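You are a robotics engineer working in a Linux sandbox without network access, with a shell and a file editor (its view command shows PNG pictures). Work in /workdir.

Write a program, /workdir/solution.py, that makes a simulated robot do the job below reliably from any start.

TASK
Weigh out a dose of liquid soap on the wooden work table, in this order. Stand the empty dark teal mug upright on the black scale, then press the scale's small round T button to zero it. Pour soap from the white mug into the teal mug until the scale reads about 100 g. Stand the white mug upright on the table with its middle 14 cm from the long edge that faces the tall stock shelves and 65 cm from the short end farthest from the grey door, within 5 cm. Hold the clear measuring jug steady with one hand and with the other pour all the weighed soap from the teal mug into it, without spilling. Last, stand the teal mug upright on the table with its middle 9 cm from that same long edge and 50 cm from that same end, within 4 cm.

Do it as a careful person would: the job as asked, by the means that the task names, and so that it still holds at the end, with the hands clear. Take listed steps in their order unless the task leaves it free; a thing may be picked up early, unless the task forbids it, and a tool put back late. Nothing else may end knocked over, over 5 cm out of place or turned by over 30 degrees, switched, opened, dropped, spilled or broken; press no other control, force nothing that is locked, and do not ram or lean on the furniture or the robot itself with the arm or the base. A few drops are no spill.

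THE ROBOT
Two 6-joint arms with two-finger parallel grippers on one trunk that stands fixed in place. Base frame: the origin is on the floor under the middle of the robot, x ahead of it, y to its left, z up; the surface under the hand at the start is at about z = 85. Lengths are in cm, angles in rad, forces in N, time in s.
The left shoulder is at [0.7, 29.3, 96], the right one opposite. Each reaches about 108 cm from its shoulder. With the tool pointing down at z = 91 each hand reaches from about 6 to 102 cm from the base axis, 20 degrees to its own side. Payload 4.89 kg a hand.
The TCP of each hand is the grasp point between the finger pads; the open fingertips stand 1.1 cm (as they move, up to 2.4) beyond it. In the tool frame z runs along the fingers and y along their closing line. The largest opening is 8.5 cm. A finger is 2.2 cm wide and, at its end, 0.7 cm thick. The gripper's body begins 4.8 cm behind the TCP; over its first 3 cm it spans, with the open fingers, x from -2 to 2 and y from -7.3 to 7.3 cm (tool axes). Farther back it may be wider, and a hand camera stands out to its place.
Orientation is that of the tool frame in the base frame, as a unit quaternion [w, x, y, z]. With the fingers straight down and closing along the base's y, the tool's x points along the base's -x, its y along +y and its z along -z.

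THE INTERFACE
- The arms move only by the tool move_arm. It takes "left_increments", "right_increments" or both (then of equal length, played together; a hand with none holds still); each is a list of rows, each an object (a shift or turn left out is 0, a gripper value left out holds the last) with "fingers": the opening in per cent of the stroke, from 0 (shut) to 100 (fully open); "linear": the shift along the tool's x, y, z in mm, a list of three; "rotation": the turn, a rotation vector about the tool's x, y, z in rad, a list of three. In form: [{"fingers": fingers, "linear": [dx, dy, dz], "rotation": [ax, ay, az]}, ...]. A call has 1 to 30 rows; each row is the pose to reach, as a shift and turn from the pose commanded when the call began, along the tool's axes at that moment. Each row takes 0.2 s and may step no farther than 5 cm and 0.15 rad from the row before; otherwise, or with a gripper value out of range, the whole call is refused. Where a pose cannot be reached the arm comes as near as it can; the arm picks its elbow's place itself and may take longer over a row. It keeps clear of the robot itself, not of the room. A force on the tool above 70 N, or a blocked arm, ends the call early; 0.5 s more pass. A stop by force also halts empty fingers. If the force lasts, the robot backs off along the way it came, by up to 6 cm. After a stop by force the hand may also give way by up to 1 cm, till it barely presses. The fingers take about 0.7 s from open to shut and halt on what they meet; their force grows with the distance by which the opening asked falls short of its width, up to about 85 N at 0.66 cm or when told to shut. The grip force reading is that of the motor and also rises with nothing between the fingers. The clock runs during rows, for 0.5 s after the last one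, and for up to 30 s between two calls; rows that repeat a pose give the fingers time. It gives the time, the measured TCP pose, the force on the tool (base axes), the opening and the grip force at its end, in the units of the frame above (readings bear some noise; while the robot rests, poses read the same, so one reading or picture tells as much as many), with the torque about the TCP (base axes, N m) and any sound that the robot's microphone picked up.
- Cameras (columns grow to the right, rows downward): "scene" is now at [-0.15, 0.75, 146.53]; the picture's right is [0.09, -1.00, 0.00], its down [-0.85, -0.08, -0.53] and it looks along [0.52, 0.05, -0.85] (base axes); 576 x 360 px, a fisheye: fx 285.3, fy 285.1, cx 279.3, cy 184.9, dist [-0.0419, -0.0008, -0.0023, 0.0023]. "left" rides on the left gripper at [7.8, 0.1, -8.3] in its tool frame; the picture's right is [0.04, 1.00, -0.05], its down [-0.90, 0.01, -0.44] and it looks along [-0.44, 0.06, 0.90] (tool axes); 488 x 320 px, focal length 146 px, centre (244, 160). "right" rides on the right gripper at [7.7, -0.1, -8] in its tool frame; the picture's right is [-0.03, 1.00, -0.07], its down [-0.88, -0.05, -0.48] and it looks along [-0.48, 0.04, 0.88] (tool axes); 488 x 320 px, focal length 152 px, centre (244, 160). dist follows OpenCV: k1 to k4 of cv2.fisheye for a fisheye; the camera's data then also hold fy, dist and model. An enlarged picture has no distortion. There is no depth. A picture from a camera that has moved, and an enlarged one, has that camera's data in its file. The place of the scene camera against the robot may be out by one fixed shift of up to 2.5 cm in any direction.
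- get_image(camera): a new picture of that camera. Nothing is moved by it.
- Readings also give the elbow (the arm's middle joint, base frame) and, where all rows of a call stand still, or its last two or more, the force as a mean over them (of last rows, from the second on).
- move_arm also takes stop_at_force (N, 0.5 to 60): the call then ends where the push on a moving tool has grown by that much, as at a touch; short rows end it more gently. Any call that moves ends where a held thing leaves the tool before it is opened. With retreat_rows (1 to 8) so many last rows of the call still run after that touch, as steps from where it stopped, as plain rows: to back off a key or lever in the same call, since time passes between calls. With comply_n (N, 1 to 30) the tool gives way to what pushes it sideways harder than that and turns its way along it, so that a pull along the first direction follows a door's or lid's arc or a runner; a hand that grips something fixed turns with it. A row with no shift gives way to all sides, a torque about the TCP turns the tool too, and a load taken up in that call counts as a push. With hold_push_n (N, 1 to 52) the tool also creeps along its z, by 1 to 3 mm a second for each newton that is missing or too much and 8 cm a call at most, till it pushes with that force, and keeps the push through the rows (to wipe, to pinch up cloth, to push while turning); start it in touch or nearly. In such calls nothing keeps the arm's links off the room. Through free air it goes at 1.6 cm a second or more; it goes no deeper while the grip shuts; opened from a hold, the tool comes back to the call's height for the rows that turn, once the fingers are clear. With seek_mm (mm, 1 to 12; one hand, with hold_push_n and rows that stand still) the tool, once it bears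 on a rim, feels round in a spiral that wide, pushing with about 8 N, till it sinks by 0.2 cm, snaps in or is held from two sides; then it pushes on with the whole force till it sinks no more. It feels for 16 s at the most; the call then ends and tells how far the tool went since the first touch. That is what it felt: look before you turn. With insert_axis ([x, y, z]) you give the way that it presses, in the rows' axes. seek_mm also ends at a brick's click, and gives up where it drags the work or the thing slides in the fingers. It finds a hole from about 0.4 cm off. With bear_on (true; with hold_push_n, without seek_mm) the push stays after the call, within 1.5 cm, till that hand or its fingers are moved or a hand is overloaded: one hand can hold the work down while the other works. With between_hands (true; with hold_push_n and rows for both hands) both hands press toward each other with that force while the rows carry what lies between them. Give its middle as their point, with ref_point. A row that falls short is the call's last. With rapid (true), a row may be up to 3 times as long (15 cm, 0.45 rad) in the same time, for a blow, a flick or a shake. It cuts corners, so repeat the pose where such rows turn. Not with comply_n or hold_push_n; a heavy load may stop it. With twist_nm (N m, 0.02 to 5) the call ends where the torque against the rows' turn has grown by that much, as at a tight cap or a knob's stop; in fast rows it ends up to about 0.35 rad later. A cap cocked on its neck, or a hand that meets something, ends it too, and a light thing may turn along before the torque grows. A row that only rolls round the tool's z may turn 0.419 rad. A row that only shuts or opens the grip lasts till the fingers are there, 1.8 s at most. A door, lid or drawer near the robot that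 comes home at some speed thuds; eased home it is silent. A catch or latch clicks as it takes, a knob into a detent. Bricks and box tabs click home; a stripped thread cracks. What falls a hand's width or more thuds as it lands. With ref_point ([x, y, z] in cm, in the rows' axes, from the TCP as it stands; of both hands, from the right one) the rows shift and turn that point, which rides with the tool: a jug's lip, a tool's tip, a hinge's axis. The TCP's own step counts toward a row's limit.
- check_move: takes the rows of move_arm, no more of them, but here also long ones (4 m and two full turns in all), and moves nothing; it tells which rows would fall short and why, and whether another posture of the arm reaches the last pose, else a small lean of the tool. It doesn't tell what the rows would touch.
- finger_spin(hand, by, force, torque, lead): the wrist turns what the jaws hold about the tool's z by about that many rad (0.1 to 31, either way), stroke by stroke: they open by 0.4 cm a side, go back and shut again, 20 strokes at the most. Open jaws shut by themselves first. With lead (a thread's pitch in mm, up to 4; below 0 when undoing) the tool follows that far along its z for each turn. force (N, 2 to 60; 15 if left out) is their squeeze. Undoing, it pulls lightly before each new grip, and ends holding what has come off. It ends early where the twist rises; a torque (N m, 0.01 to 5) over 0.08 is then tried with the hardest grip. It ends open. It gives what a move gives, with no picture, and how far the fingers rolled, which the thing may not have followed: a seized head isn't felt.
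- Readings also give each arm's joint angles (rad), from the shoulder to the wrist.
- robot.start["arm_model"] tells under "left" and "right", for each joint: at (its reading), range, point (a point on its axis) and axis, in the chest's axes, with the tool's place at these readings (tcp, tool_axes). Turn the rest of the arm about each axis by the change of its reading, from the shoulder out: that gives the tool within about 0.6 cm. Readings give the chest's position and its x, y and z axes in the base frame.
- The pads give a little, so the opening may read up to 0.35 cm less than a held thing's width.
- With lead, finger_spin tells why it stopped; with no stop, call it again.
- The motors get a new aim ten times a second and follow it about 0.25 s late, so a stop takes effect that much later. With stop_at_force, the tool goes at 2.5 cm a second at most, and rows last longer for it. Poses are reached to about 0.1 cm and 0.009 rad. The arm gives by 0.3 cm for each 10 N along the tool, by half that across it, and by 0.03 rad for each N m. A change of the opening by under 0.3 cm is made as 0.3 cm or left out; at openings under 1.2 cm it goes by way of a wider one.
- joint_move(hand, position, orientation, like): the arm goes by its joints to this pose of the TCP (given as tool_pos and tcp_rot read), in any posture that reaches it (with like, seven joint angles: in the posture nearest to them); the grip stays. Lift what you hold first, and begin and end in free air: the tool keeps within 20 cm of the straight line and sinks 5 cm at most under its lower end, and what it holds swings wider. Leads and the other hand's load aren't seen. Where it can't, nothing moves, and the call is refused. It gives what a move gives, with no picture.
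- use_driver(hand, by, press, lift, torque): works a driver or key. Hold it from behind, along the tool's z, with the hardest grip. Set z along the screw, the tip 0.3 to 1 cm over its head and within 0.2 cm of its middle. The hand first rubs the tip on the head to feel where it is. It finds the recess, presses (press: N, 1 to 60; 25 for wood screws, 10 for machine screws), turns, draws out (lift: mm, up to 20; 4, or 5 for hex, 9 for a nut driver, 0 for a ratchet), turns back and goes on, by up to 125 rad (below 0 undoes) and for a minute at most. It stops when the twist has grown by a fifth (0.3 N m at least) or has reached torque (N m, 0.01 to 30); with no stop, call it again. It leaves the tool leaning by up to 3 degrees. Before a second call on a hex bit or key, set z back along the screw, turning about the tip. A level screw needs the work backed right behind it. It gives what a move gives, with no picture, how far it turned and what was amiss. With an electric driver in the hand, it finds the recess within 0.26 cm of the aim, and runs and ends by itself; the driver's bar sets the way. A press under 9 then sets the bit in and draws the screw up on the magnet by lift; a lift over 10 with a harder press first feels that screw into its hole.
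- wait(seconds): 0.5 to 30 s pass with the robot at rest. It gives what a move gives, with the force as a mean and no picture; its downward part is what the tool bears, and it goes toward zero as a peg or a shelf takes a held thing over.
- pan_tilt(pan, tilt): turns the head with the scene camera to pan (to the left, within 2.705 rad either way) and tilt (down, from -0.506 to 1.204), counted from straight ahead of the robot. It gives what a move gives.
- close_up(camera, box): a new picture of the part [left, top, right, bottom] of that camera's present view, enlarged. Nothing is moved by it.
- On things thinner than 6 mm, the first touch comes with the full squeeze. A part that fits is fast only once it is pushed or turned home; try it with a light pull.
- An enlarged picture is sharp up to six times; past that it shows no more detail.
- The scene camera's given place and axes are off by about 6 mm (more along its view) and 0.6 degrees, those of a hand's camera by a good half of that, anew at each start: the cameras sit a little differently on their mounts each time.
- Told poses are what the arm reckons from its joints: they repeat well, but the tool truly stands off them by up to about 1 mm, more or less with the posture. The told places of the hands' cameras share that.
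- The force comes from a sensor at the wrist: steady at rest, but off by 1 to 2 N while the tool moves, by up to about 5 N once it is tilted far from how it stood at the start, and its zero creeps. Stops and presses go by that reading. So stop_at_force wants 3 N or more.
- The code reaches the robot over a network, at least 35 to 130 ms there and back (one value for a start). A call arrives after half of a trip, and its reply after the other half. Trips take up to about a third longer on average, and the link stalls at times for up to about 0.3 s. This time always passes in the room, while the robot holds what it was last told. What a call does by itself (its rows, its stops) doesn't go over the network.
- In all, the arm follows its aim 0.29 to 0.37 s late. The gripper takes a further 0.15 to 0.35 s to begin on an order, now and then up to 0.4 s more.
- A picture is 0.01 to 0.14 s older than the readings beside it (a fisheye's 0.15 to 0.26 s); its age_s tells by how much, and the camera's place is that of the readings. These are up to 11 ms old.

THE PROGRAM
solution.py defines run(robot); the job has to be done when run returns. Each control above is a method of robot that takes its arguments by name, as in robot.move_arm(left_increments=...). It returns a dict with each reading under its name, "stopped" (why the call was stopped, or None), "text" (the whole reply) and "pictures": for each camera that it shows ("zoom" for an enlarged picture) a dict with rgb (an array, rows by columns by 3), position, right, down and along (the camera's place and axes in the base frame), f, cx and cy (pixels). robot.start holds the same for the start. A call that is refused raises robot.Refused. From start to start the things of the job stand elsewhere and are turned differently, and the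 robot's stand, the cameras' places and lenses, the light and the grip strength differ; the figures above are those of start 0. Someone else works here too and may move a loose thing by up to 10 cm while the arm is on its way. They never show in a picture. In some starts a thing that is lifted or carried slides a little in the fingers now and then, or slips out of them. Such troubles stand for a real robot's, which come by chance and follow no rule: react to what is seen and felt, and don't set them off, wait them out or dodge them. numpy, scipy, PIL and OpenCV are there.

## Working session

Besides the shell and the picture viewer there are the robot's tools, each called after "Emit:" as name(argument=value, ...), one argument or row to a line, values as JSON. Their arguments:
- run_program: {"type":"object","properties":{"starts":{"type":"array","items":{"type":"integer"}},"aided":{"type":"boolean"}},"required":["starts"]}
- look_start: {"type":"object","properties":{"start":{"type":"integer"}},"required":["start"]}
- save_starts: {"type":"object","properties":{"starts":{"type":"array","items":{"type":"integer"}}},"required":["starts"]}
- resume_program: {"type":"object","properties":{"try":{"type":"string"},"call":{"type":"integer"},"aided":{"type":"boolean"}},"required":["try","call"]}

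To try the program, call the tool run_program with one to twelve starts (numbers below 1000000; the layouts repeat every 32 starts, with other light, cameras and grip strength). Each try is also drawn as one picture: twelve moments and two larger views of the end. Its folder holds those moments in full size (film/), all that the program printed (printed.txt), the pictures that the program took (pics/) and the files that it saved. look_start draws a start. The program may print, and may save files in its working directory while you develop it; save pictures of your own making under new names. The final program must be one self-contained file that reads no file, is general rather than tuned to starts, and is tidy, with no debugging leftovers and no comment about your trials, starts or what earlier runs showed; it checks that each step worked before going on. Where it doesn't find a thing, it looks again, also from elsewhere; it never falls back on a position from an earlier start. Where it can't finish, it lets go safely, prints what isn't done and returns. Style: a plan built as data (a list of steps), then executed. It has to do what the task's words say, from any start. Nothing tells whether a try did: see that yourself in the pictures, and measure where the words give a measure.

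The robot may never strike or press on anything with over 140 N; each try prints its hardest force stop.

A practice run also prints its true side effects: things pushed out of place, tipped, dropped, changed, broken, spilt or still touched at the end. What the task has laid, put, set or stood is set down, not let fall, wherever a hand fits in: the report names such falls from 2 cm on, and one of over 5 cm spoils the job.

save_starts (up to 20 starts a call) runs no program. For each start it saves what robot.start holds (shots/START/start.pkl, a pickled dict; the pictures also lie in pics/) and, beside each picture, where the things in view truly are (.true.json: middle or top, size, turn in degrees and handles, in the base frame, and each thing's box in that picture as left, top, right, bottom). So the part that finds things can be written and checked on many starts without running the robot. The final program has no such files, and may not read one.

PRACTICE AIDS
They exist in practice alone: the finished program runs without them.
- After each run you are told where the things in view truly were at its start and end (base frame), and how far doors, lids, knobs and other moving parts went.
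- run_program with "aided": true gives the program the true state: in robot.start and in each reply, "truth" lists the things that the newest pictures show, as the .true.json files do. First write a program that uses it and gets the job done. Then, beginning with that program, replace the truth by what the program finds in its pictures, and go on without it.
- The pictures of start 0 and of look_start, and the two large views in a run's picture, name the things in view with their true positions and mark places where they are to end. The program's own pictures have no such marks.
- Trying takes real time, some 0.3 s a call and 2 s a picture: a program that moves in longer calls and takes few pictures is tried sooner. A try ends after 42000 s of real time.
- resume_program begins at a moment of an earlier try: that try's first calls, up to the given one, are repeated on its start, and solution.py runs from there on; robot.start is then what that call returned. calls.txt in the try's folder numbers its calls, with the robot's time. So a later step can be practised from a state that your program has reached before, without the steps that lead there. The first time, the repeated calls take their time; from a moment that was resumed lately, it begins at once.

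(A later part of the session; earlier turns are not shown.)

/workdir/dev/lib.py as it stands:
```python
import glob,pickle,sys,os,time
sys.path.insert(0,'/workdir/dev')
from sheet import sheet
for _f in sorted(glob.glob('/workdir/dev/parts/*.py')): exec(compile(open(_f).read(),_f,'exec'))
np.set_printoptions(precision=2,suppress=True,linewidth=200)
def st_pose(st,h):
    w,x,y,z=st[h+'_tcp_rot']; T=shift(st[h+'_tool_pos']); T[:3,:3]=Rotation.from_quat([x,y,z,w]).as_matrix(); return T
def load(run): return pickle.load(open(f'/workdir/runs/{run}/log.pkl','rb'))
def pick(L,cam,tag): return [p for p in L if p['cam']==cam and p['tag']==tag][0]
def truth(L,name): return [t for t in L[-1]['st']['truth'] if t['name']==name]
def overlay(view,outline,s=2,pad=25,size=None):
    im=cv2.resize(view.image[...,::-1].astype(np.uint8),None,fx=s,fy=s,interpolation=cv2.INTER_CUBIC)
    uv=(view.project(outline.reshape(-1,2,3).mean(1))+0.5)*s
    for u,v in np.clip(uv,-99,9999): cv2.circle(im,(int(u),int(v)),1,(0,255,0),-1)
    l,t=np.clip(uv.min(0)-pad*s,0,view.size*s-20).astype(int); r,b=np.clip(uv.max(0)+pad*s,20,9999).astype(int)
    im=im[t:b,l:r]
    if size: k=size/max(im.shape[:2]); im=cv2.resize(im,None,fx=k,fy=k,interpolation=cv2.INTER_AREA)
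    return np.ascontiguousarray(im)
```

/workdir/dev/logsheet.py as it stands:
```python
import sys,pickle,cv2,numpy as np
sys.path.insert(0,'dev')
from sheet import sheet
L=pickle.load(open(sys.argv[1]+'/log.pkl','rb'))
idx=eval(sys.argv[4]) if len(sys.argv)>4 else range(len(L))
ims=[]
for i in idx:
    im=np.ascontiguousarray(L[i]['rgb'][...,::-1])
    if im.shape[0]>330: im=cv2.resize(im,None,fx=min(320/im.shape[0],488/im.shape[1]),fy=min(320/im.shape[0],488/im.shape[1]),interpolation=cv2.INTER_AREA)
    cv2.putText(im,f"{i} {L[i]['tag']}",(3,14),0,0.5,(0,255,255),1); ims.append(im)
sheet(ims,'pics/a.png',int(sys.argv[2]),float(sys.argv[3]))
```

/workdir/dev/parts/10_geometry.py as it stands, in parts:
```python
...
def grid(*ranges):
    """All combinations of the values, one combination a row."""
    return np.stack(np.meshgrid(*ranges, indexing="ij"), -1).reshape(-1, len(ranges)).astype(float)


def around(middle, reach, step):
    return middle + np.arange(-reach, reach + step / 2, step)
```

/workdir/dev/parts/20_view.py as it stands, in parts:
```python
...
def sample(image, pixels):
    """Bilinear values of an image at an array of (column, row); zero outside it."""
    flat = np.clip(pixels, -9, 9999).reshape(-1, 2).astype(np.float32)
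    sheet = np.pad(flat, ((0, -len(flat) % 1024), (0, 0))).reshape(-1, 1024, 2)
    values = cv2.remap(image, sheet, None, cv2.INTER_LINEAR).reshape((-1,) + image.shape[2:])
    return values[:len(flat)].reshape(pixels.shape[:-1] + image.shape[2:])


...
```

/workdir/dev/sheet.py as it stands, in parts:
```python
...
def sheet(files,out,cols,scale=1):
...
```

View /workdir/start0/pics/000_scene.png

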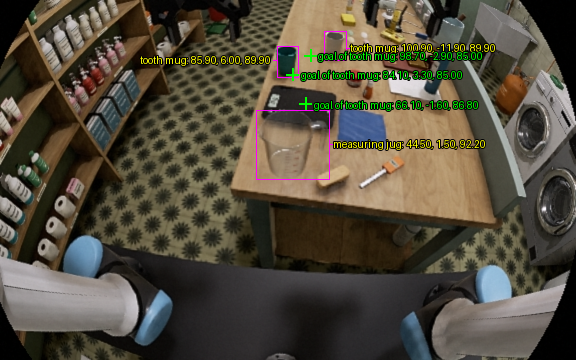

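```bash
cd /workdir && cat dev/exp/e1.py dev/exp/e2.py dev/exp/e3.py dev/exp/e4.py; cat dev/sheet.py dev/truth.py; ls runs/006_start0 runs/006_start0/film; ls shots shots/0
```

```text
def run(robot):
    b=Bot(robot)
    try: go(b)
    finally: b.save()
def go(b):
    teal=np.array([85.9,6,85]); white=np.array([100.9,-11.9,85]); pan=np.array([66.1,-1.6,86.8]); btn=np.array([61.9,9.4,87.0])
    b.note(b.r.pan_tilt(pan=0,tilt=0.75))
    def d(y): return np.array([math.cos(math.radians(y)),math.sin(math.radians(y)),0])
    h='left'
    b.joints(h,pose([55,35,125],aim(-40,70)))
    b.joints('right',pose([50,-30,128],aim(40,70)))
    b.joints(h,pose(teal+UP*18-d(-55)*12,aim(-55,45))); b.pic(h,'teal far')
    b.line(h,pose(teal+UP*7-d(-55)*7,aim(-55,45))); b.pic(h,'teal near')
    b.line(h,pose(teal+UP*6,aim(-55,45))); b.pic(h,'teal at'); b.show(h,'at')
    b.rows(h,[b.T(h)]*2,fingers=70); b.show(h,'shut')
    b.line(h,pose(teal+UP*11,aim(-55,45))); b.pic(h,'teal held'); b.note(b.r.wait(seconds=1)); b.show(h,'lift')
    b.pic('scene','gripper',[170,60,300,190])
    b.line(h,pose(pan+UP*9,aim(-70,45)))
    b.line(h,pose(pan+UP*5.5,aim(-70,45)),v=0.3,stop_at_force=4); b.show(h,'down')
    b.rows(h,[b.T(h)]*2,fingers=100); b.show(h,'open')
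    b.line(h,pose(pan+UP*9-d(-70)*9,aim(-70,45)))
    W=pose(btn+[4,12,9],aim(-85,30))
    b.line(h,W); b.pic(h,'watch'); b.pic('scene','disp',[215,150,311,210])
    b.line(h,pose(btn+UP*7,aim(-90,80)),fingers=0); b.pic(h,'over button')
    b.line(h,pose(btn+UP*1,aim(-90,80)),v=0.3,stop_at_force=6); b.show(h,'press'); b.pic('scene','disp',[215,150,311,210]); b.pic(h,'pressing')
    b.line(h,pose(btn+UP*7,aim(-90,80)))
    b.line(h,W,fingers=100); b.pic(h,'watch')
    h='right'
    b.joints(h,pose(white+UP*20-d(32)*12,aim(32,45))); b.pic(h,'white far')
    b.line(h,pose(white+UP*8-d(32)*7,aim(32,45))); b.pic(h,'white near')
    b.line(h,pose(white+UP*6,aim(32,45))); b.pic(h,'white at'); b.note(b.r.wait(seconds=1)); b.show(h,'at')
    b.rows(h,[b.T(h)]*2,fingers=70); b.show(h,'shut')
    b.line(h,pose(white+UP*18-d(32)*3,aim(35,45)),v=1.5); b.pic(h,'white held'); b.note(b.r.wait(seconds=1)); b.show(h,'lift')
    b.line(h,pose(pan+UP*18-d(80)*9,aim(80,45)),v=2); b.pic(h,'white by'); b.pic('left','watch'); b.pic('scene','all')
def run(robot):
    b=Bot(robot)
    try: go(b)
    finally: b.save()
def go(b):
    b.note(b.r.wait(seconds=0.5))
    def d(y): return np.array([math.cos(math.radians(y)),math.sin(math.radians(y)),0])
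    rim=np.array([66.3,-2.1,96.6]); h='right'
    b.line('left',pose([76,17,96],aim(-115,10)))
    G=np.linalg.inv(pose([64.7,-10.0,107.3],rz(math.radians(80))))@b.T(h)
    def P(t):
        R=rz(math.radians(85))@ry(math.radians(t)); lip=rim-d(85)*1.2+UP*(1.0+2.6/math.tan(math.radians(max(t,35))))
        return pose(lip-R@[3.4,0,0],R)@G
    b.line(h,P(10)); b.rows(h,[P(t) for t in range(12,41,2)]); b.pic('left','40'); b.pic('right','40')
    box=[130,30,374,190]
    last=40
    for t in list(range(42,65,2)):
        b.rows(h,[P(t)],base=P(last)); last=t
        for k in range(2):
            b.note(b.r.wait(seconds=1.0))
            b.pic('left',f"{t} {b.st['time_s']}",box)
    b.pic('right','64'); b.pic('scene','64',[220,120,330,220]); b.show(h)
    for k in range(8):
        b.note(b.r.wait(seconds=1.0+k)); b.pic('left',f"{t} {b.st['time_s']}",box)
    print([x for x in b.st['truth'] if 'mug' in x['name']])
def run(robot):
    b=Bot(robot)
    try: go(b)
    finally: b.save()
def go(b):
    b.note(b.r.wait(seconds=0.5))
    def d(y): return np.array([math.cos(math.radians(y)),math.sin(math.radians(y)),0])
    def mugs(): print([(x['centre'],x['tilt']) for x in b.st['truth'] if 'mug' in x['name'] or 'jug' in x['name']])
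    rim=np.array([66.3,-2.1,96.6]); h='right'; G=np.eye(4); box=[212,152,292,232]
    def P(t):
        R=rz(math.radians(85))@ry(math.radians(t)); lip=rim-d(85)*(1.2+max(0,45-t)*0.2)+UP*(1.0+2.6/math.tan(math.radians(max(t,35))))
        return pose(lip-R@[3.4,0,0],R)@G
    G=np.linalg.inv(P(64))@b.T(h); rim=np.array([66.4,-0.7,96.6]); b.line(h,P(64),v=0.3)
    last=64
    for t in np.arange(64.5,68.6,0.5):
        b.rows(h,[P(t)]*3,base=P(last)); last=t
        b.pic('scene',f"{t} {b.st['time_s']}",box)
    b.rows(h,[P(last-5),P(last-9)],base=P(last)); b.pic('scene',f"back {b.st['time_s']}",box)
    b.note(b.r.wait(seconds=3)); b.pic('scene',f"back {b.st['time_s']}",box)
    b.rows(h,[P(t) for t in range(56,-1,-4)]); b.pic(h,'after'); mugs()
    b.line('left',pose([66,22,105],aim(-80,45)))
    goal=np.array([98.7,-2.9,85])
    b.line(h,pose(goal+UP*14-d(35)*2,aim(35,45))); b.line(h,pose(goal+UP*9,aim(35,45)))
    b.line(h,pose(goal+UP*6.5,aim(35,45)),v=0.3,stop_at_force=4); b.show(h,'down')
    b.rows(h,[b.T(h)]*2,fingers=100)
    b.line(h,pose(goal+UP*14-d(35)*9,aim(35,45))); b.pic(h,'white put'); mugs()
    b.joints(h,pose([60,-22,118],aim(60,60)))
    h='left'; teal=rim-UP*9.8; Y=-85
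    b.line(h,pose(teal+UP*8-d(Y)*8,aim(Y,45))); b.line(h,pose(teal+UP*5,aim(Y,45))); b.rows(h,[b.T(h)]*2,fingers=70); b.pic(h,'teal full'); b.show(h,'shut'); mugs()
    b.line(h,pose(teal+UP*22,aim(Y,45))); b.pic(h,'teal up'); mugs()
    jug=np.array([44.5,1.5,99.5])-1.3*d(-70)
    G2=pose([0,0,-4.8],aim(0,45))
    def Q(t):
        R=rz(math.radians(Y))@ry(math.radians(t)); lip=jug-d(Y)*np.interp(t,[0,55,120],[6,2,1])+UP*np.interp(t,[0,55,80,100,125],[12,4.5,3,3,5])
        return pose(lip-R@[3.4,0,0],R)@G2
    for top,hold in((86,5),(95,5),(110,8)):
        b.line(h,Q(0)); b.rows(h,[Q(t) for t in range(4,57,4)]); b.rows(h,[Q(t) for t in range(57,top+1,1)]); b.pic(h,f'tilt {top}')
        b.note(b.r.wait(seconds=hold)); b.pic(h,f'tilt {top}'); b.show(h,'top'); mugs()
        b.rows(h,[Q(t) for t in np.linspace(top,0,25)]); b.pic(h,f'after {top}')
        b.line(h,pose(teal+UP*22,aim(Y,45))); b.line(h,pose(teal+UP*8.5,aim(Y,45)))
        b.line(h,pose(teal+UP*4.5,aim(Y,45)),v=0.4,stop_at_force=4); b.rows(h,[b.T(h)]*2,fingers=100); b.note(b.r.wait(seconds=1)); b.pic('scene',f'rest {top}',box)
        b.line(h,pose(teal+UP*5,aim(Y,45))); b.rows(h,[b.T(h)]*2,fingers=70); b.line(h,pose(teal+UP*22,aim(Y,45)))
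    h='right'; grip=jug+d(-70)*9-UP*3
    b.line('left',pose([80,15,105],aim(-60,45)))
    b.joints(h,pose(grip+d(-70)*5+UP*7,aim(110,55))); b.pic(h,'handle')
    b.line(h,pose(grip,aim(110,55)),fingers=60,stop_at_force=6); b.pic(h,'handle'); b.show(h,'handle'); b.rows(h,[b.T(h)]*2,fingers=15); b.show(h,'handle'); b.pic(h,'handle'); mugs()
def run(robot):
    b=Bot(robot)
    try: go(b)
    finally: b.save()
def fish(p,X):
    D=np.asarray(X,float)-p['position']; x,y,z=D@p['right'],D@p['down'],D@p['along']
    if 'dist' not in p: return np.stack([p['cx']+p['f']*x/z,p['cy']+p['f']*y/z],-1)
    r=np.hypot(x,y); t=np.arctan2(r,z); k=p['dist']; t=t*(1+k[0]*t**2+k[1]*t**4+k[2]*t**6+k[3]*t**8)
    return np.stack([p['cx']+p['f']*x/r*t,p['cy']+p['fy']*y/r*t],-1)
def go(b):
    for c,p in b.r.start['pictures'].items(): b.log.append(dict(p,tag='start',cam=c,st={k:v for k,v in b.st.items() if k not in('pictures','text')}))
    def d(y): return np.array([math.cos(math.radians(y)),math.sin(math.radians(y)),0])
    def box(p,c,r):
        u=fish(p,c); s=p['f']*r/np.linalg.norm(c-p['position']); H,W=p['rgb'].shape[:2]
        return [max(0,u[0]-s),max(0,u[1]-s),min(W,u[0]+s),min(H,u[1]+s)]
    b.note(b.r.pan_tilt(pan=0,tilt=0.75))
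    b.joints('left',pose([52,34,124],aim(-60,50))); pl=b.pic('left','look')
    b.joints('right',pose([42,-40,128],aim(50,50))); b.pic('right','lookA')
    b.joints('right',pose([72,-36,131],aim(50,50))); b.pic('right','lookB')
    b.joints('right',pose([42,-40,128],aim(50,50))); pr=b.log[-2]
    ps=b.pic('scene','all'); b.pic('scene','table',[150,70,430,340])
    T=b.st['truth']; get=lambda n:[np.array(t.get('centre',t.get('top'))) for t in T if t['name']==n]
    pan=get('table scale pan')[0]; jug=get('measuring jug')[0]; teal,white=get('tooth mug')
    b.pic('scene','scale',box(ps,pan+[0,2,0],17)); b.pic('scene','jug',box(ps,jug,16)); b.pic('scene','mugs',box(ps,(teal+white)/2,26))
    b.pic('left','scale',box(pl,pan,22)); b.pic('right','scale',box(pr,pan,28))
    b.joints('left',pose([80,30,122],aim(-60,50))); b.pic('left','lookB')
    b.joints('left',pose(teal+UP*10-d(-50)*8,aim(-50,45))); b.pic('left','teal near')
import sys,cv2,numpy as np
def sheet(files,out,cols,scale=1):
    ims=[cv2.imread(f) if isinstance(f,str) else f for f in files]
    ims=[cv2.resize(i,None,fx=scale,fy=scale,interpolation=cv2.INTER_CUBIC if scale>1 else cv2.INTER_AREA) for i in ims]
    h=max(i.shape[0] for i in ims);w=max(i.shape[1] for i in ims)
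    rows=(len(ims)+cols-1)//cols
    S=np.zeros((rows*h,cols*w,3),np.uint8)
    for k,i in enumerate(ims):
        S[k//cols*h:k//cols*h+i.shape[0],k%cols*w:k%cols*w+i.shape[1]]=i
    cv2.imwrite(out,S)
if __name__=='__main__':
    sheet(sys.argv[4:],sys.argv[1],int(sys.argv[2]),float(sys.argv[3]))
import json,glob,sys,pickle
for s in sorted(int(p.split('/')[1]) for p in glob.glob('shots/*')):
    seen={}
    for c in ('scene','left','right'):
        for t in json.load(open(f'shots/{s}/pics/000_{c}.true.json'))['things']:
            t.pop('box',None)
            seen[(t['name'],tuple(t.get('centre',t.get('top'))))]=t
    d=pickle.load(open(f'shots/{s}/start.pkl','rb'))
    print('==',s,d['left_tool_pos'],d['right_tool_pos'],d['chest position'],d['head pan, tilt'])
    for k in sorted(seen):
        t=seen[k]; print('   ',' '.join(f'{v}' for a,v in t.items()))
runs/006_start0:
calls.txt
film
film.png
log.pkl
pics
printed.txt
solution.py

runs/006_start0/film:
00_74s.png
01_86s.png
02_104s.png
03_116s.png
04_131s.png
05_161s.png
06_186s.png
07_225s.png
08_258s.png
09_292s.png
10_355s.png
11_393s.png
shots:
0
1
10
11
12
13
14
15
2
3
4
5
6
7
8
9

shots/0:
pics
start.pkl
```

```bash
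cd /workdir && python dev/logsheet.py runs/004_start0 4 0.9 && python - <<'E'
import pickle
L=pickle.load(open('runs/004_start0/log.pkl','rb'))
print([(i,p['cam'],p['tag']) for i,p in enumerate(L)])
p=L[3]; print({k:(v if k not in('rgb','st') else '') for k,v in p.items()}); print({k:v for k,v in p['st'].items() if k!='truth'}); print(p['st']['truth'][:3])
for r in('005_start0','006_start0'):
    L=pickle.load(open(f'runs/{r}/log.pkl','rb')); print([(i,p['cam'],p['tag']) for i,p in enumerate(L) if p['f']<200])
E
```

```text
[(0, 'left', 'teal far'), (1, 'left', 'teal near'), (2, 'left', 'teal at'), (3, 'left', 'teal held'), (4, 'scene', 'gripper'), (5, 'left', 'watch'), (6, 'scene', 'disp'), (7, 'left', 'over button'), (8, 'scene', 'disp'), (9, 'left', 'pressing'), (10, 'left', 'watch'), (11, 'right', 'white far'), (12, 'right', 'white near'), (13, 'right', 'white at'), (14, 'right', 'white held'), (15, 'right', 'white by'), (16, 'left', 'watch'), (17, 'scene', 'all')]
{'position': array([ 85.55,   6.2 , 107.33]), 'right': array([-0.8236, -0.5639,  0.061 ]), 'down': array([-0.5502,  0.7681, -0.3276]), 'along': array([ 0.1378, -0.3033, -0.9429]), 'f': 146.1, 'cx': 244.0, 'cy': 160.0, 'age_s': 0.033, 'rgb': '', 'tag': 'teal held', 'cam': 'left', 'st': ''}
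{'stopped': None, 'time_s': 22.0, 'left_tool_pos': [85.91, 5.99, 95.93], 'left_tcp_rot': [0.177, 0.819, -0.427, 0.34], 'left_force': [1.8, 2.2, -1.8], 'left_moment': [-0.4, 0.1, -0.3], 'left_gripper_width': 6.84, 'left_finger_force': 82.8, 'left_joint angles': [0.12, 0.771, 0.0, 1.307, 2.667, 1.014, 2.473], 'left_elbow': [35.3, 37.79, 126.49], 'right_tool_pos': [49.98, -29.98, 127.97], 'right_tcp_rot': [-0.059, 0.925, 0.338, 0.163], 'right_force': [0.3, -0.1, 0.3], 'right_moment': [0.0, 0.04, -0.02], 'right_gripper_width': 8.51, 'right_finger_force': 0.1, 'right_joint angles': [-0.183, -0.272, 0.0, 1.545, 1.499, 1.304, 2.29], 'right_elbow': [-5.1, -39.2, 136.9], 'chest position': [0.01, -0.01, 95.98], 'chest axes': [[1.0, 0.0, -0.0001], [0.0, 1.0, 0.0], [0.0001, 0.0, 1.0]], 'head pan, tilt': [0.0, 0.75], 'arm_model': {'left': {'at': [0.39549, -0.20333, 0.0, 1.39173, 1.18857, 1.57027, 0.39497], 'range': [[-2.96706, 2.96706], [-1.65806, 1.95477], [0.0, 0.0], [0.03491, 2.86234], [-1.15192, 4.76475], [-2.96706, 2.96706], [-3.05433, 3.05433]], 'point': [[6.0, 42.0, 0.0], [0.68, 29.26, 0.0], [0.68, 29.26, 0.0], [-2.19, 44.66, 41.62], [31.38, 30.65, 56.25], [26.48, 18.93, 56.25], [35.71, 15.07, 46.25]], 'axis': [[0.0, 0.0, -1.0], [0.3852, 0.9228, 0.0], [0.0, 0.0, 0.0], [0.3852, 0.9228, 0.0], [-0.3852, -0.9228, 0.0], [0.9228, -0.3852, 0.0001], [0.0001, 0.0005, 1.0]], 'slides': [False, False, False, False, False, False, False], 'tcp': [35.71, 15.07, 32.05], 'tool_axes': [[-1.0, 0.0004, 0.0001], [0.0004, 1.0, -0.0005], [-0.0001, -0.0005, -1.0]]}, 'right': {'at': [0.42708, -0.12427, 0.0, 1.21615, 1.0917, 1.57097, 0.42673], 'range': [[-2.96706, 2.96706], [-1.65806, 1.95477], [0.0, 0.0], [0.03491, 2.86234], [-1.15192, 4.76475], [-2.96706, 2.96706], [-3.05433, 3.05433]], 'point': [[6.0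, -42.0, 0.0], [0.28, -29.44, 0.0], [0.28, -29.44, 0.0], [0.91, -43.55, 42.17], [32.58, -29.13, 60.23], [27.32, -17.57, 60.23], [36.42, -13.43, 50.23]], 'axis': [[0.0, 0.0, 1.0], [-0.4143, 0.9102, 0.0], [0.0, 0.0, 0.0], [-0.4143, 0.9102, 0.0], [0.4143, -0.9102, 0.0], [-0.9102, -0.4143, 0.0002], [-0.0001, -0.0002, -1.0]], 'slides': [False, False, False, False, False, False, False], 'tcp': [36.42, -13.44, 36.03], 'tool_axes': [[-1.0, -0.0004, 0.0001], [-0.0004, 1.0, -0.0002], [-0.0001, -0.0002, -1.0]]}}, "left joints allow a turn about the tool's z of": [5.411, -0.524], "right joints allow a turn about the tool's z of": [0.698, -5.236], 'taken': '', 'left_mean force': [1.43, 2.17, 2.68], 'right_mean force': [0.18, 0.03, 0.42]}
[{'name': 'tooth mug', 'centre': [86.2, 5.5, 94.7], 'size': [7.4, 7.0, 9.8], 'yaw': 46.0, 'tilt': 0, 'foot_top_z': [89.8, 99.6]}, {'name': 'table scale pan', 'top': [66.1, -1.6, 86.8], 'size': [14.6, 14.0], 'yaw': 173.0}, {'name': 'tooth mug', 'centre': [100.9, -11.9, 89.9], 'size': [7.4, 7.0, 9.8], 'yaw': -68.0, 'tilt': 0, 'foot_top_z': [85.0, 94.8]}]
[(0, 'left', '40'), (1, 'right', '40'), (26, 'right', '64')]
[(11, 'right', 'after'), (12, 'right', 'white put'), (13, 'left', 'teal full'), (14, 'left', 'teal up'), (15, 'left', 'tilt 86'), (16, 'left', 'tilt 86'), (17, 'left', 'after 86'), (19, 'left', 'tilt 95'), (20, 'left', 'tilt 95'), (21, 'left', 'after 95'), (23, 'left', 'tilt 110'), (24, 'left', 'tilt 110'), (25, 'left', 'after 110'), (27, 'right', 'handle'), (28, 'right', 'handle'), (29, 'right', 'handle')]
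```

View /workdir/pics/a.png

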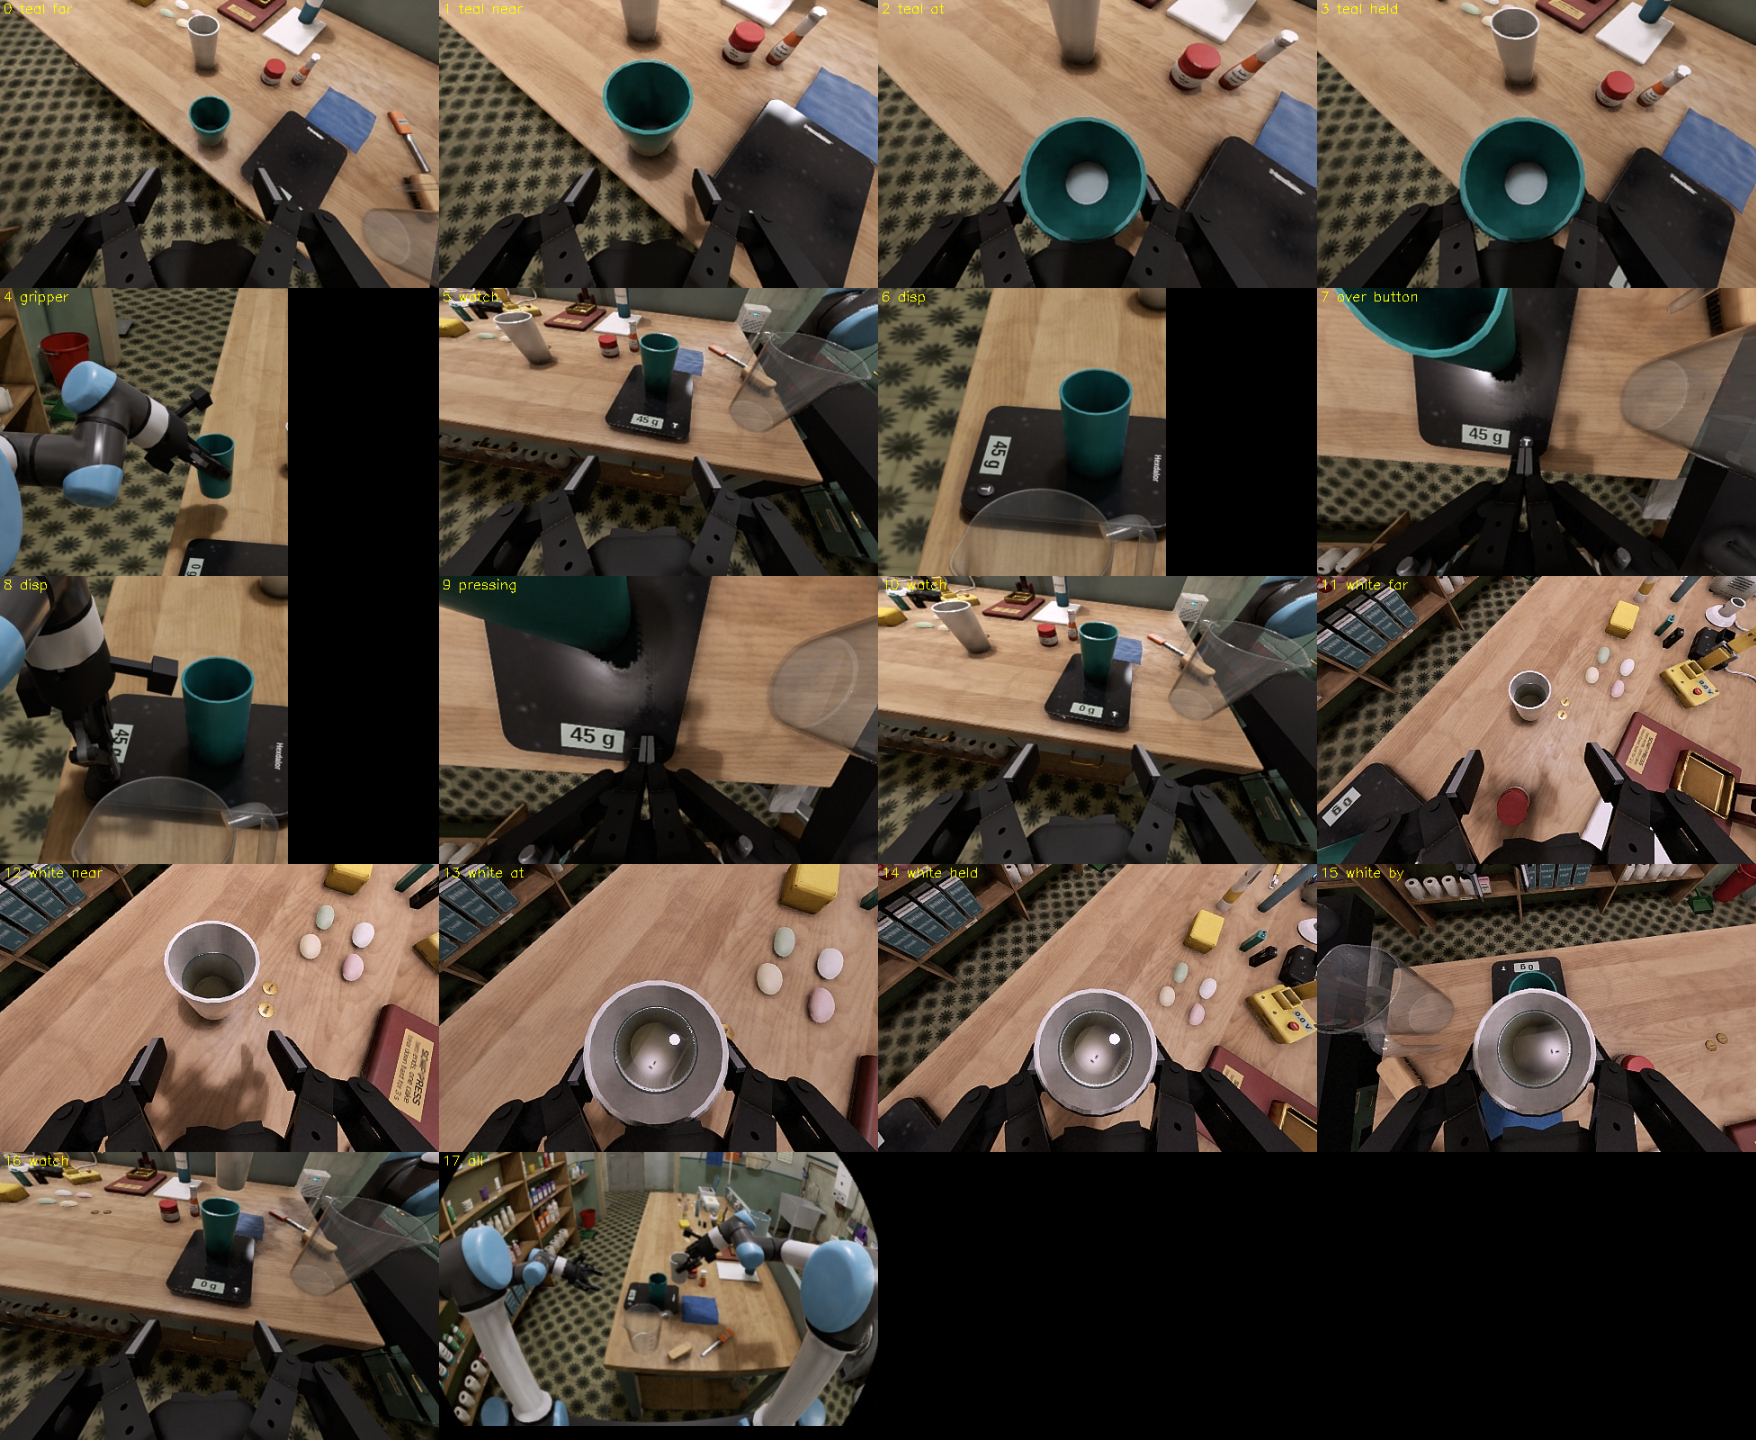

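```bash
cd /workdir && cat > dev/glyph2.py <<'E'
import sys; sys.path.insert(0,'dev')
from lib import *
D=pickle.load(open('dev/ink.pkl','rb'))
# align each picture on its "g", then average the digit cells
def cell(ink,x0,w=1.2,y0=1.06,y1=-0.62,dy=0): 
    X,Y=np.meshgrid(np.arange(x0+.01,x0+w,.02),np.arange(y0-.01,y1,-.02)+dy); return sample(ink.astype(np.float32),vec((X+2.99)/.02,(1.19-Y)/.02))
ref=np.mean([cell(i,.7,1.5,.8,-1.05) for v,i in D[16:24]],0)
G={d:[] for d in '0123456789g'}
for v,ink in D:
    n=len(str(v)); gx=.7-(2-n)*.6
    tr=grid(around(0,.2,.02),around(0,.2,.02)); sc=[np.corrcoef(cell(ink,gx+a,1.5,.8,-1.05,b).ravel(),ref.ravel())[0,1] for a,b in tr]; a,b=tr[np.argmax(sc)]
    ink=ink/np.percentile(ink[10:-10,20:-20],95)
    for k,c in enumerate(str(v)): G[c].append(cell(ink,-2.16+(2-n)*.6+1.2*k+a,dy=b))
    print(v,round(a,2),round(b,2),round(max(sc),2),end=' | ')
M=np.hstack([np.mean(G[d],0) for d in '0123456789']); print({d:len(G[d]) for d in G})
S=cv2.resize(M,(100,14),interpolation=cv2.INTER_AREA)
for r in np.clip(np.round((S-.08)/.85*3),0,3).astype(int): print(''.join(' .+#'[k] for k in r))
sheet([cv2.cvtColor((255-np.clip(x,0,1)*255).astype(np.uint8),cv2.COLOR_GRAY2BGR) for x in [M,np.hstack([D[0][1],D[17][1]]),np.hstack([D[25][1],D[26][1]])]],'pics/a.png',1,1.5)
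E
python dev/glyph2.py
```

```text
14 -0.0 -0.0 0.98 | 19 -0.02 -0.02 0.97 | 27 -0.0 -0.02 0.98 | 30 -0.02 -0.02 0.97 | 36 -0.02 -0.0 0.97 | 39 -0.02 -0.02 0.97 | 46 -0.02 -0.0 0.97 | 49 -0.0 -0.0 0.97 | 56 -0.02 -0.02 0.98 | 59 -0.02 -0.02 0.97 | 67 -0.0 -0.02 0.97 | 71 -0.0 -0.0 0.98 | 78 -0.02 -0.02 0.97 | 82 -0.02 -0.02 0.97 | 85 -0.02 -0.02 0.98 | 87 -0.02 -0.02 0.98 | 88 -0.0 -0.0 1.0 | 88 -0.0 -0.0 1.0 | 89 -0.0 -0.0 1.0 | 90 -0.0 -0.0 1.0 | 90 -0.0 -0.0 1.0 | 90 -0.0 -0.0 1.0 | 95 -0.0 -0.0 1.0 | 96 -0.0 -0.0 1.0 | 82 -0.0 -0.0 1.0 | 45 0.02 0.02 0.99 | 7 0.02 0.02 0.9 | 4 0.02 0.02 0.91 | 2 0.02 0.02 0.91 | {'0': 4, '1': 3, '2': 4, '3': 3, '4': 5, '5': 5, '6': 5, '7': 6, '8': 10, '9': 10, 'g': 0}
    .                   ...         .         ..     ..  .               ..  .      ..        .     
  .###+.     ++#+    .+####+.   .####+.     .+##.  .###++#+   .+#+++  .++#+++#+.  +####+.   +###+.  
 .##++##.  .+###+    +##++##+  +##++##+     +###.  +##++...  .##++##+ .+++++###. +##+.+#+  +##++##. 
 +#+  +#+  ++.+#+   .+#+  +##. .+.  .##.   .####.  +#+       +#+  .+.       +#+  +#+  .##..##+  +#+ 
.##.  .##     +#+    ..   .##.      .##.  .+#+##.  +#+       +#.           .##.  +#+  .##..##.  .##.
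.##.  .##.    +#+         +#+      .+#+   +#..##.  +##++#+  .##....        +#+   .##..+#+ .##.  .##.
.##.  .##.    +#+        +##.    .+##+   .#+ .##.  +######+ .####+##.     +#+     +####+   +#+  +##.
.##.  .##.    +#+      .+##.      ++##. .+#. .##.  ...  +##..##+..+##.    ##.    .##+.+#+  .#######.
.##.  .##.    +#+     .###.         .##.+#+. +##+       .##+.##.  .##.   .##     ##.  .##.  .++++##.
 +#.  .##     +#+    .##+      ..    ##++########+  .    ##+.##.  .##.   +#+    .##.  .##+      .##.
 +#+  +#+     +#+    +##       +#.  .##.......##+..+#.  .##. +#+  .##.  .##.    .##.  .##. .+.  +#+ 
 .##++##.  .++###++..###+++++. .##++###      .##.  +##++##+  .##++##+   .##.     +##++###  +##++##. 
  .####.   ++++++++..##+####+.  .+++++.      .++.   .+###+    .++##+    .++.      ++###+.   ++##+.  
    ..                                                 .         .                   .        ..    
```

View /workdir/pics/a.png

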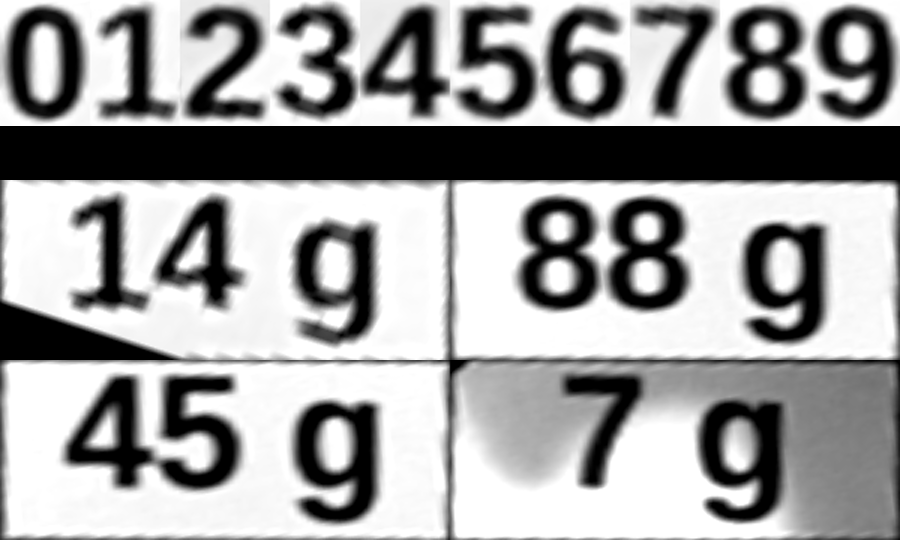

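```bash
cd /workdir && python dev/truth.py | sed -n 1,22p; python - <<'E'
import sys; sys.path.insert(0,'dev')
from lib import *
sheet([np.ascontiguousarray(pick(load(f'007_start{s}'),'scene','table')['rgb'][...,::-1]) for s in range(1,9)],'pics/a.png',4,0.85)
print([t['name'] for t in load('007_start8')[-1]['st']['truth']])
import json; print({k:v for k,v in json.load(open('shots/3/pics/000_scene.true.json')).items() if k!='things'})
E
```

```text
== 0 [35.71, 15.08, 128.04] [36.43, -13.42, 132.05] [-0.0, -0.01, 95.98] [0.089, 1.018]
    measuring jug [44.5, 1.5, 92.2] [17.3, 12.0, 14.5] -70.0 0 [85.0, 99.5] [[47.3, -6.0, 93.0]]
    table scale pan [66.1, -1.6, 86.8] [14.6, 14.0] 173.0
    tooth mug [85.9, 6.0, 89.9] [7.4, 7.0, 9.8] 46.0 0 [85.0, 94.8]
    tooth mug [100.9, -11.9, 89.9] [7.4, 7.0, 9.8] -68.0 0 [85.0, 94.8]
    work table [128.6, -4.7, 85.0] [170.0, 22.0] 176.0
== 1 [41.37, 23.22, 127.1] [38.56, -4.57, 125.28] [0.01, -0.0, 95.99] [0.202, 1.1]
    bath thermometer [41.7, -19.5, 84.6] [3.4, 17.0, 1.2] 170.0 0 [84.0, 85.2]
    measuring jug [41.4, 13.1, 91.3] [17.3, 12.0, 14.5] 85.0 0 [84.0, 98.5] [[42.1, 21.1, 92.0]]
    nail brush [38.7, -1.2, 85.8] [9.6, 3.7, 3.5] -158.0 0 [84.0, 87.5]
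    table scale pan [60.6, 14.1, 85.8] [14.6, 14.0] -180.0
    tooth mug [80.2, 11.1, 88.9] [7.4, 7.0, 9.8] -169.0 0 [84.0, 93.8]
    tooth mug [91.5, 5.0, 88.9] [7.4, 7.0, 9.8] -97.0 0 [84.0, 93.8]
    work table [123.8, 20.7, 84.0] [170.0, 22.0] -175.0
== 2 [48.9, 27.41, 123.55] [38.47, -5.06, 127.08] [-0.01, 0.0, 96.01] [0.173, 0.937]
    bath thermometer [43.0, -19.2, 85.9] [3.4, 17.0, 1.2] 165.0 0 [85.3, 86.5]
    measuring jug [41.2, 6.6, 92.6] [17.3, 12.0, 14.5] 12.0 0 [85.3, 99.8] [[49.1, 8.2, 93.3]]
    nail brush [43.1, -4.1, 87.0] [10.3, 3.9, 3.3] -158.0 0 [85.3, 88.6]
    table scale [60.7, 13.3, 86.2] [17.0, 22.0, 1.8] -177.0 0 [85.3, 87.1]
    table scale pan [60.8, 11.5, 87.1] [14.6, 14.0] -177.0
    tooth mug [81.1, 21.0, 90.3] [7.4, 7.0, 9.8] 131.0 0 [85.3, 95.2]
    tooth mug [87.2, -11.4, 90.3] [7.4, 7.0, 9.8] -175.0 0 [85.3, 95.2]
['tooth mug', 'table scale pan', 'table scale tare button', 'tooth mug', 'work table', 'measuring jug', 'table scale', 'face cream lid', 'face cream jar', 'guest shampoo flip top', 'guest shampoo bottle', 'blue cleaning cloth', 'laundry token', 'laundry token', 'nail brush', 'water softener tap']
{'time_s': 0.0}
```

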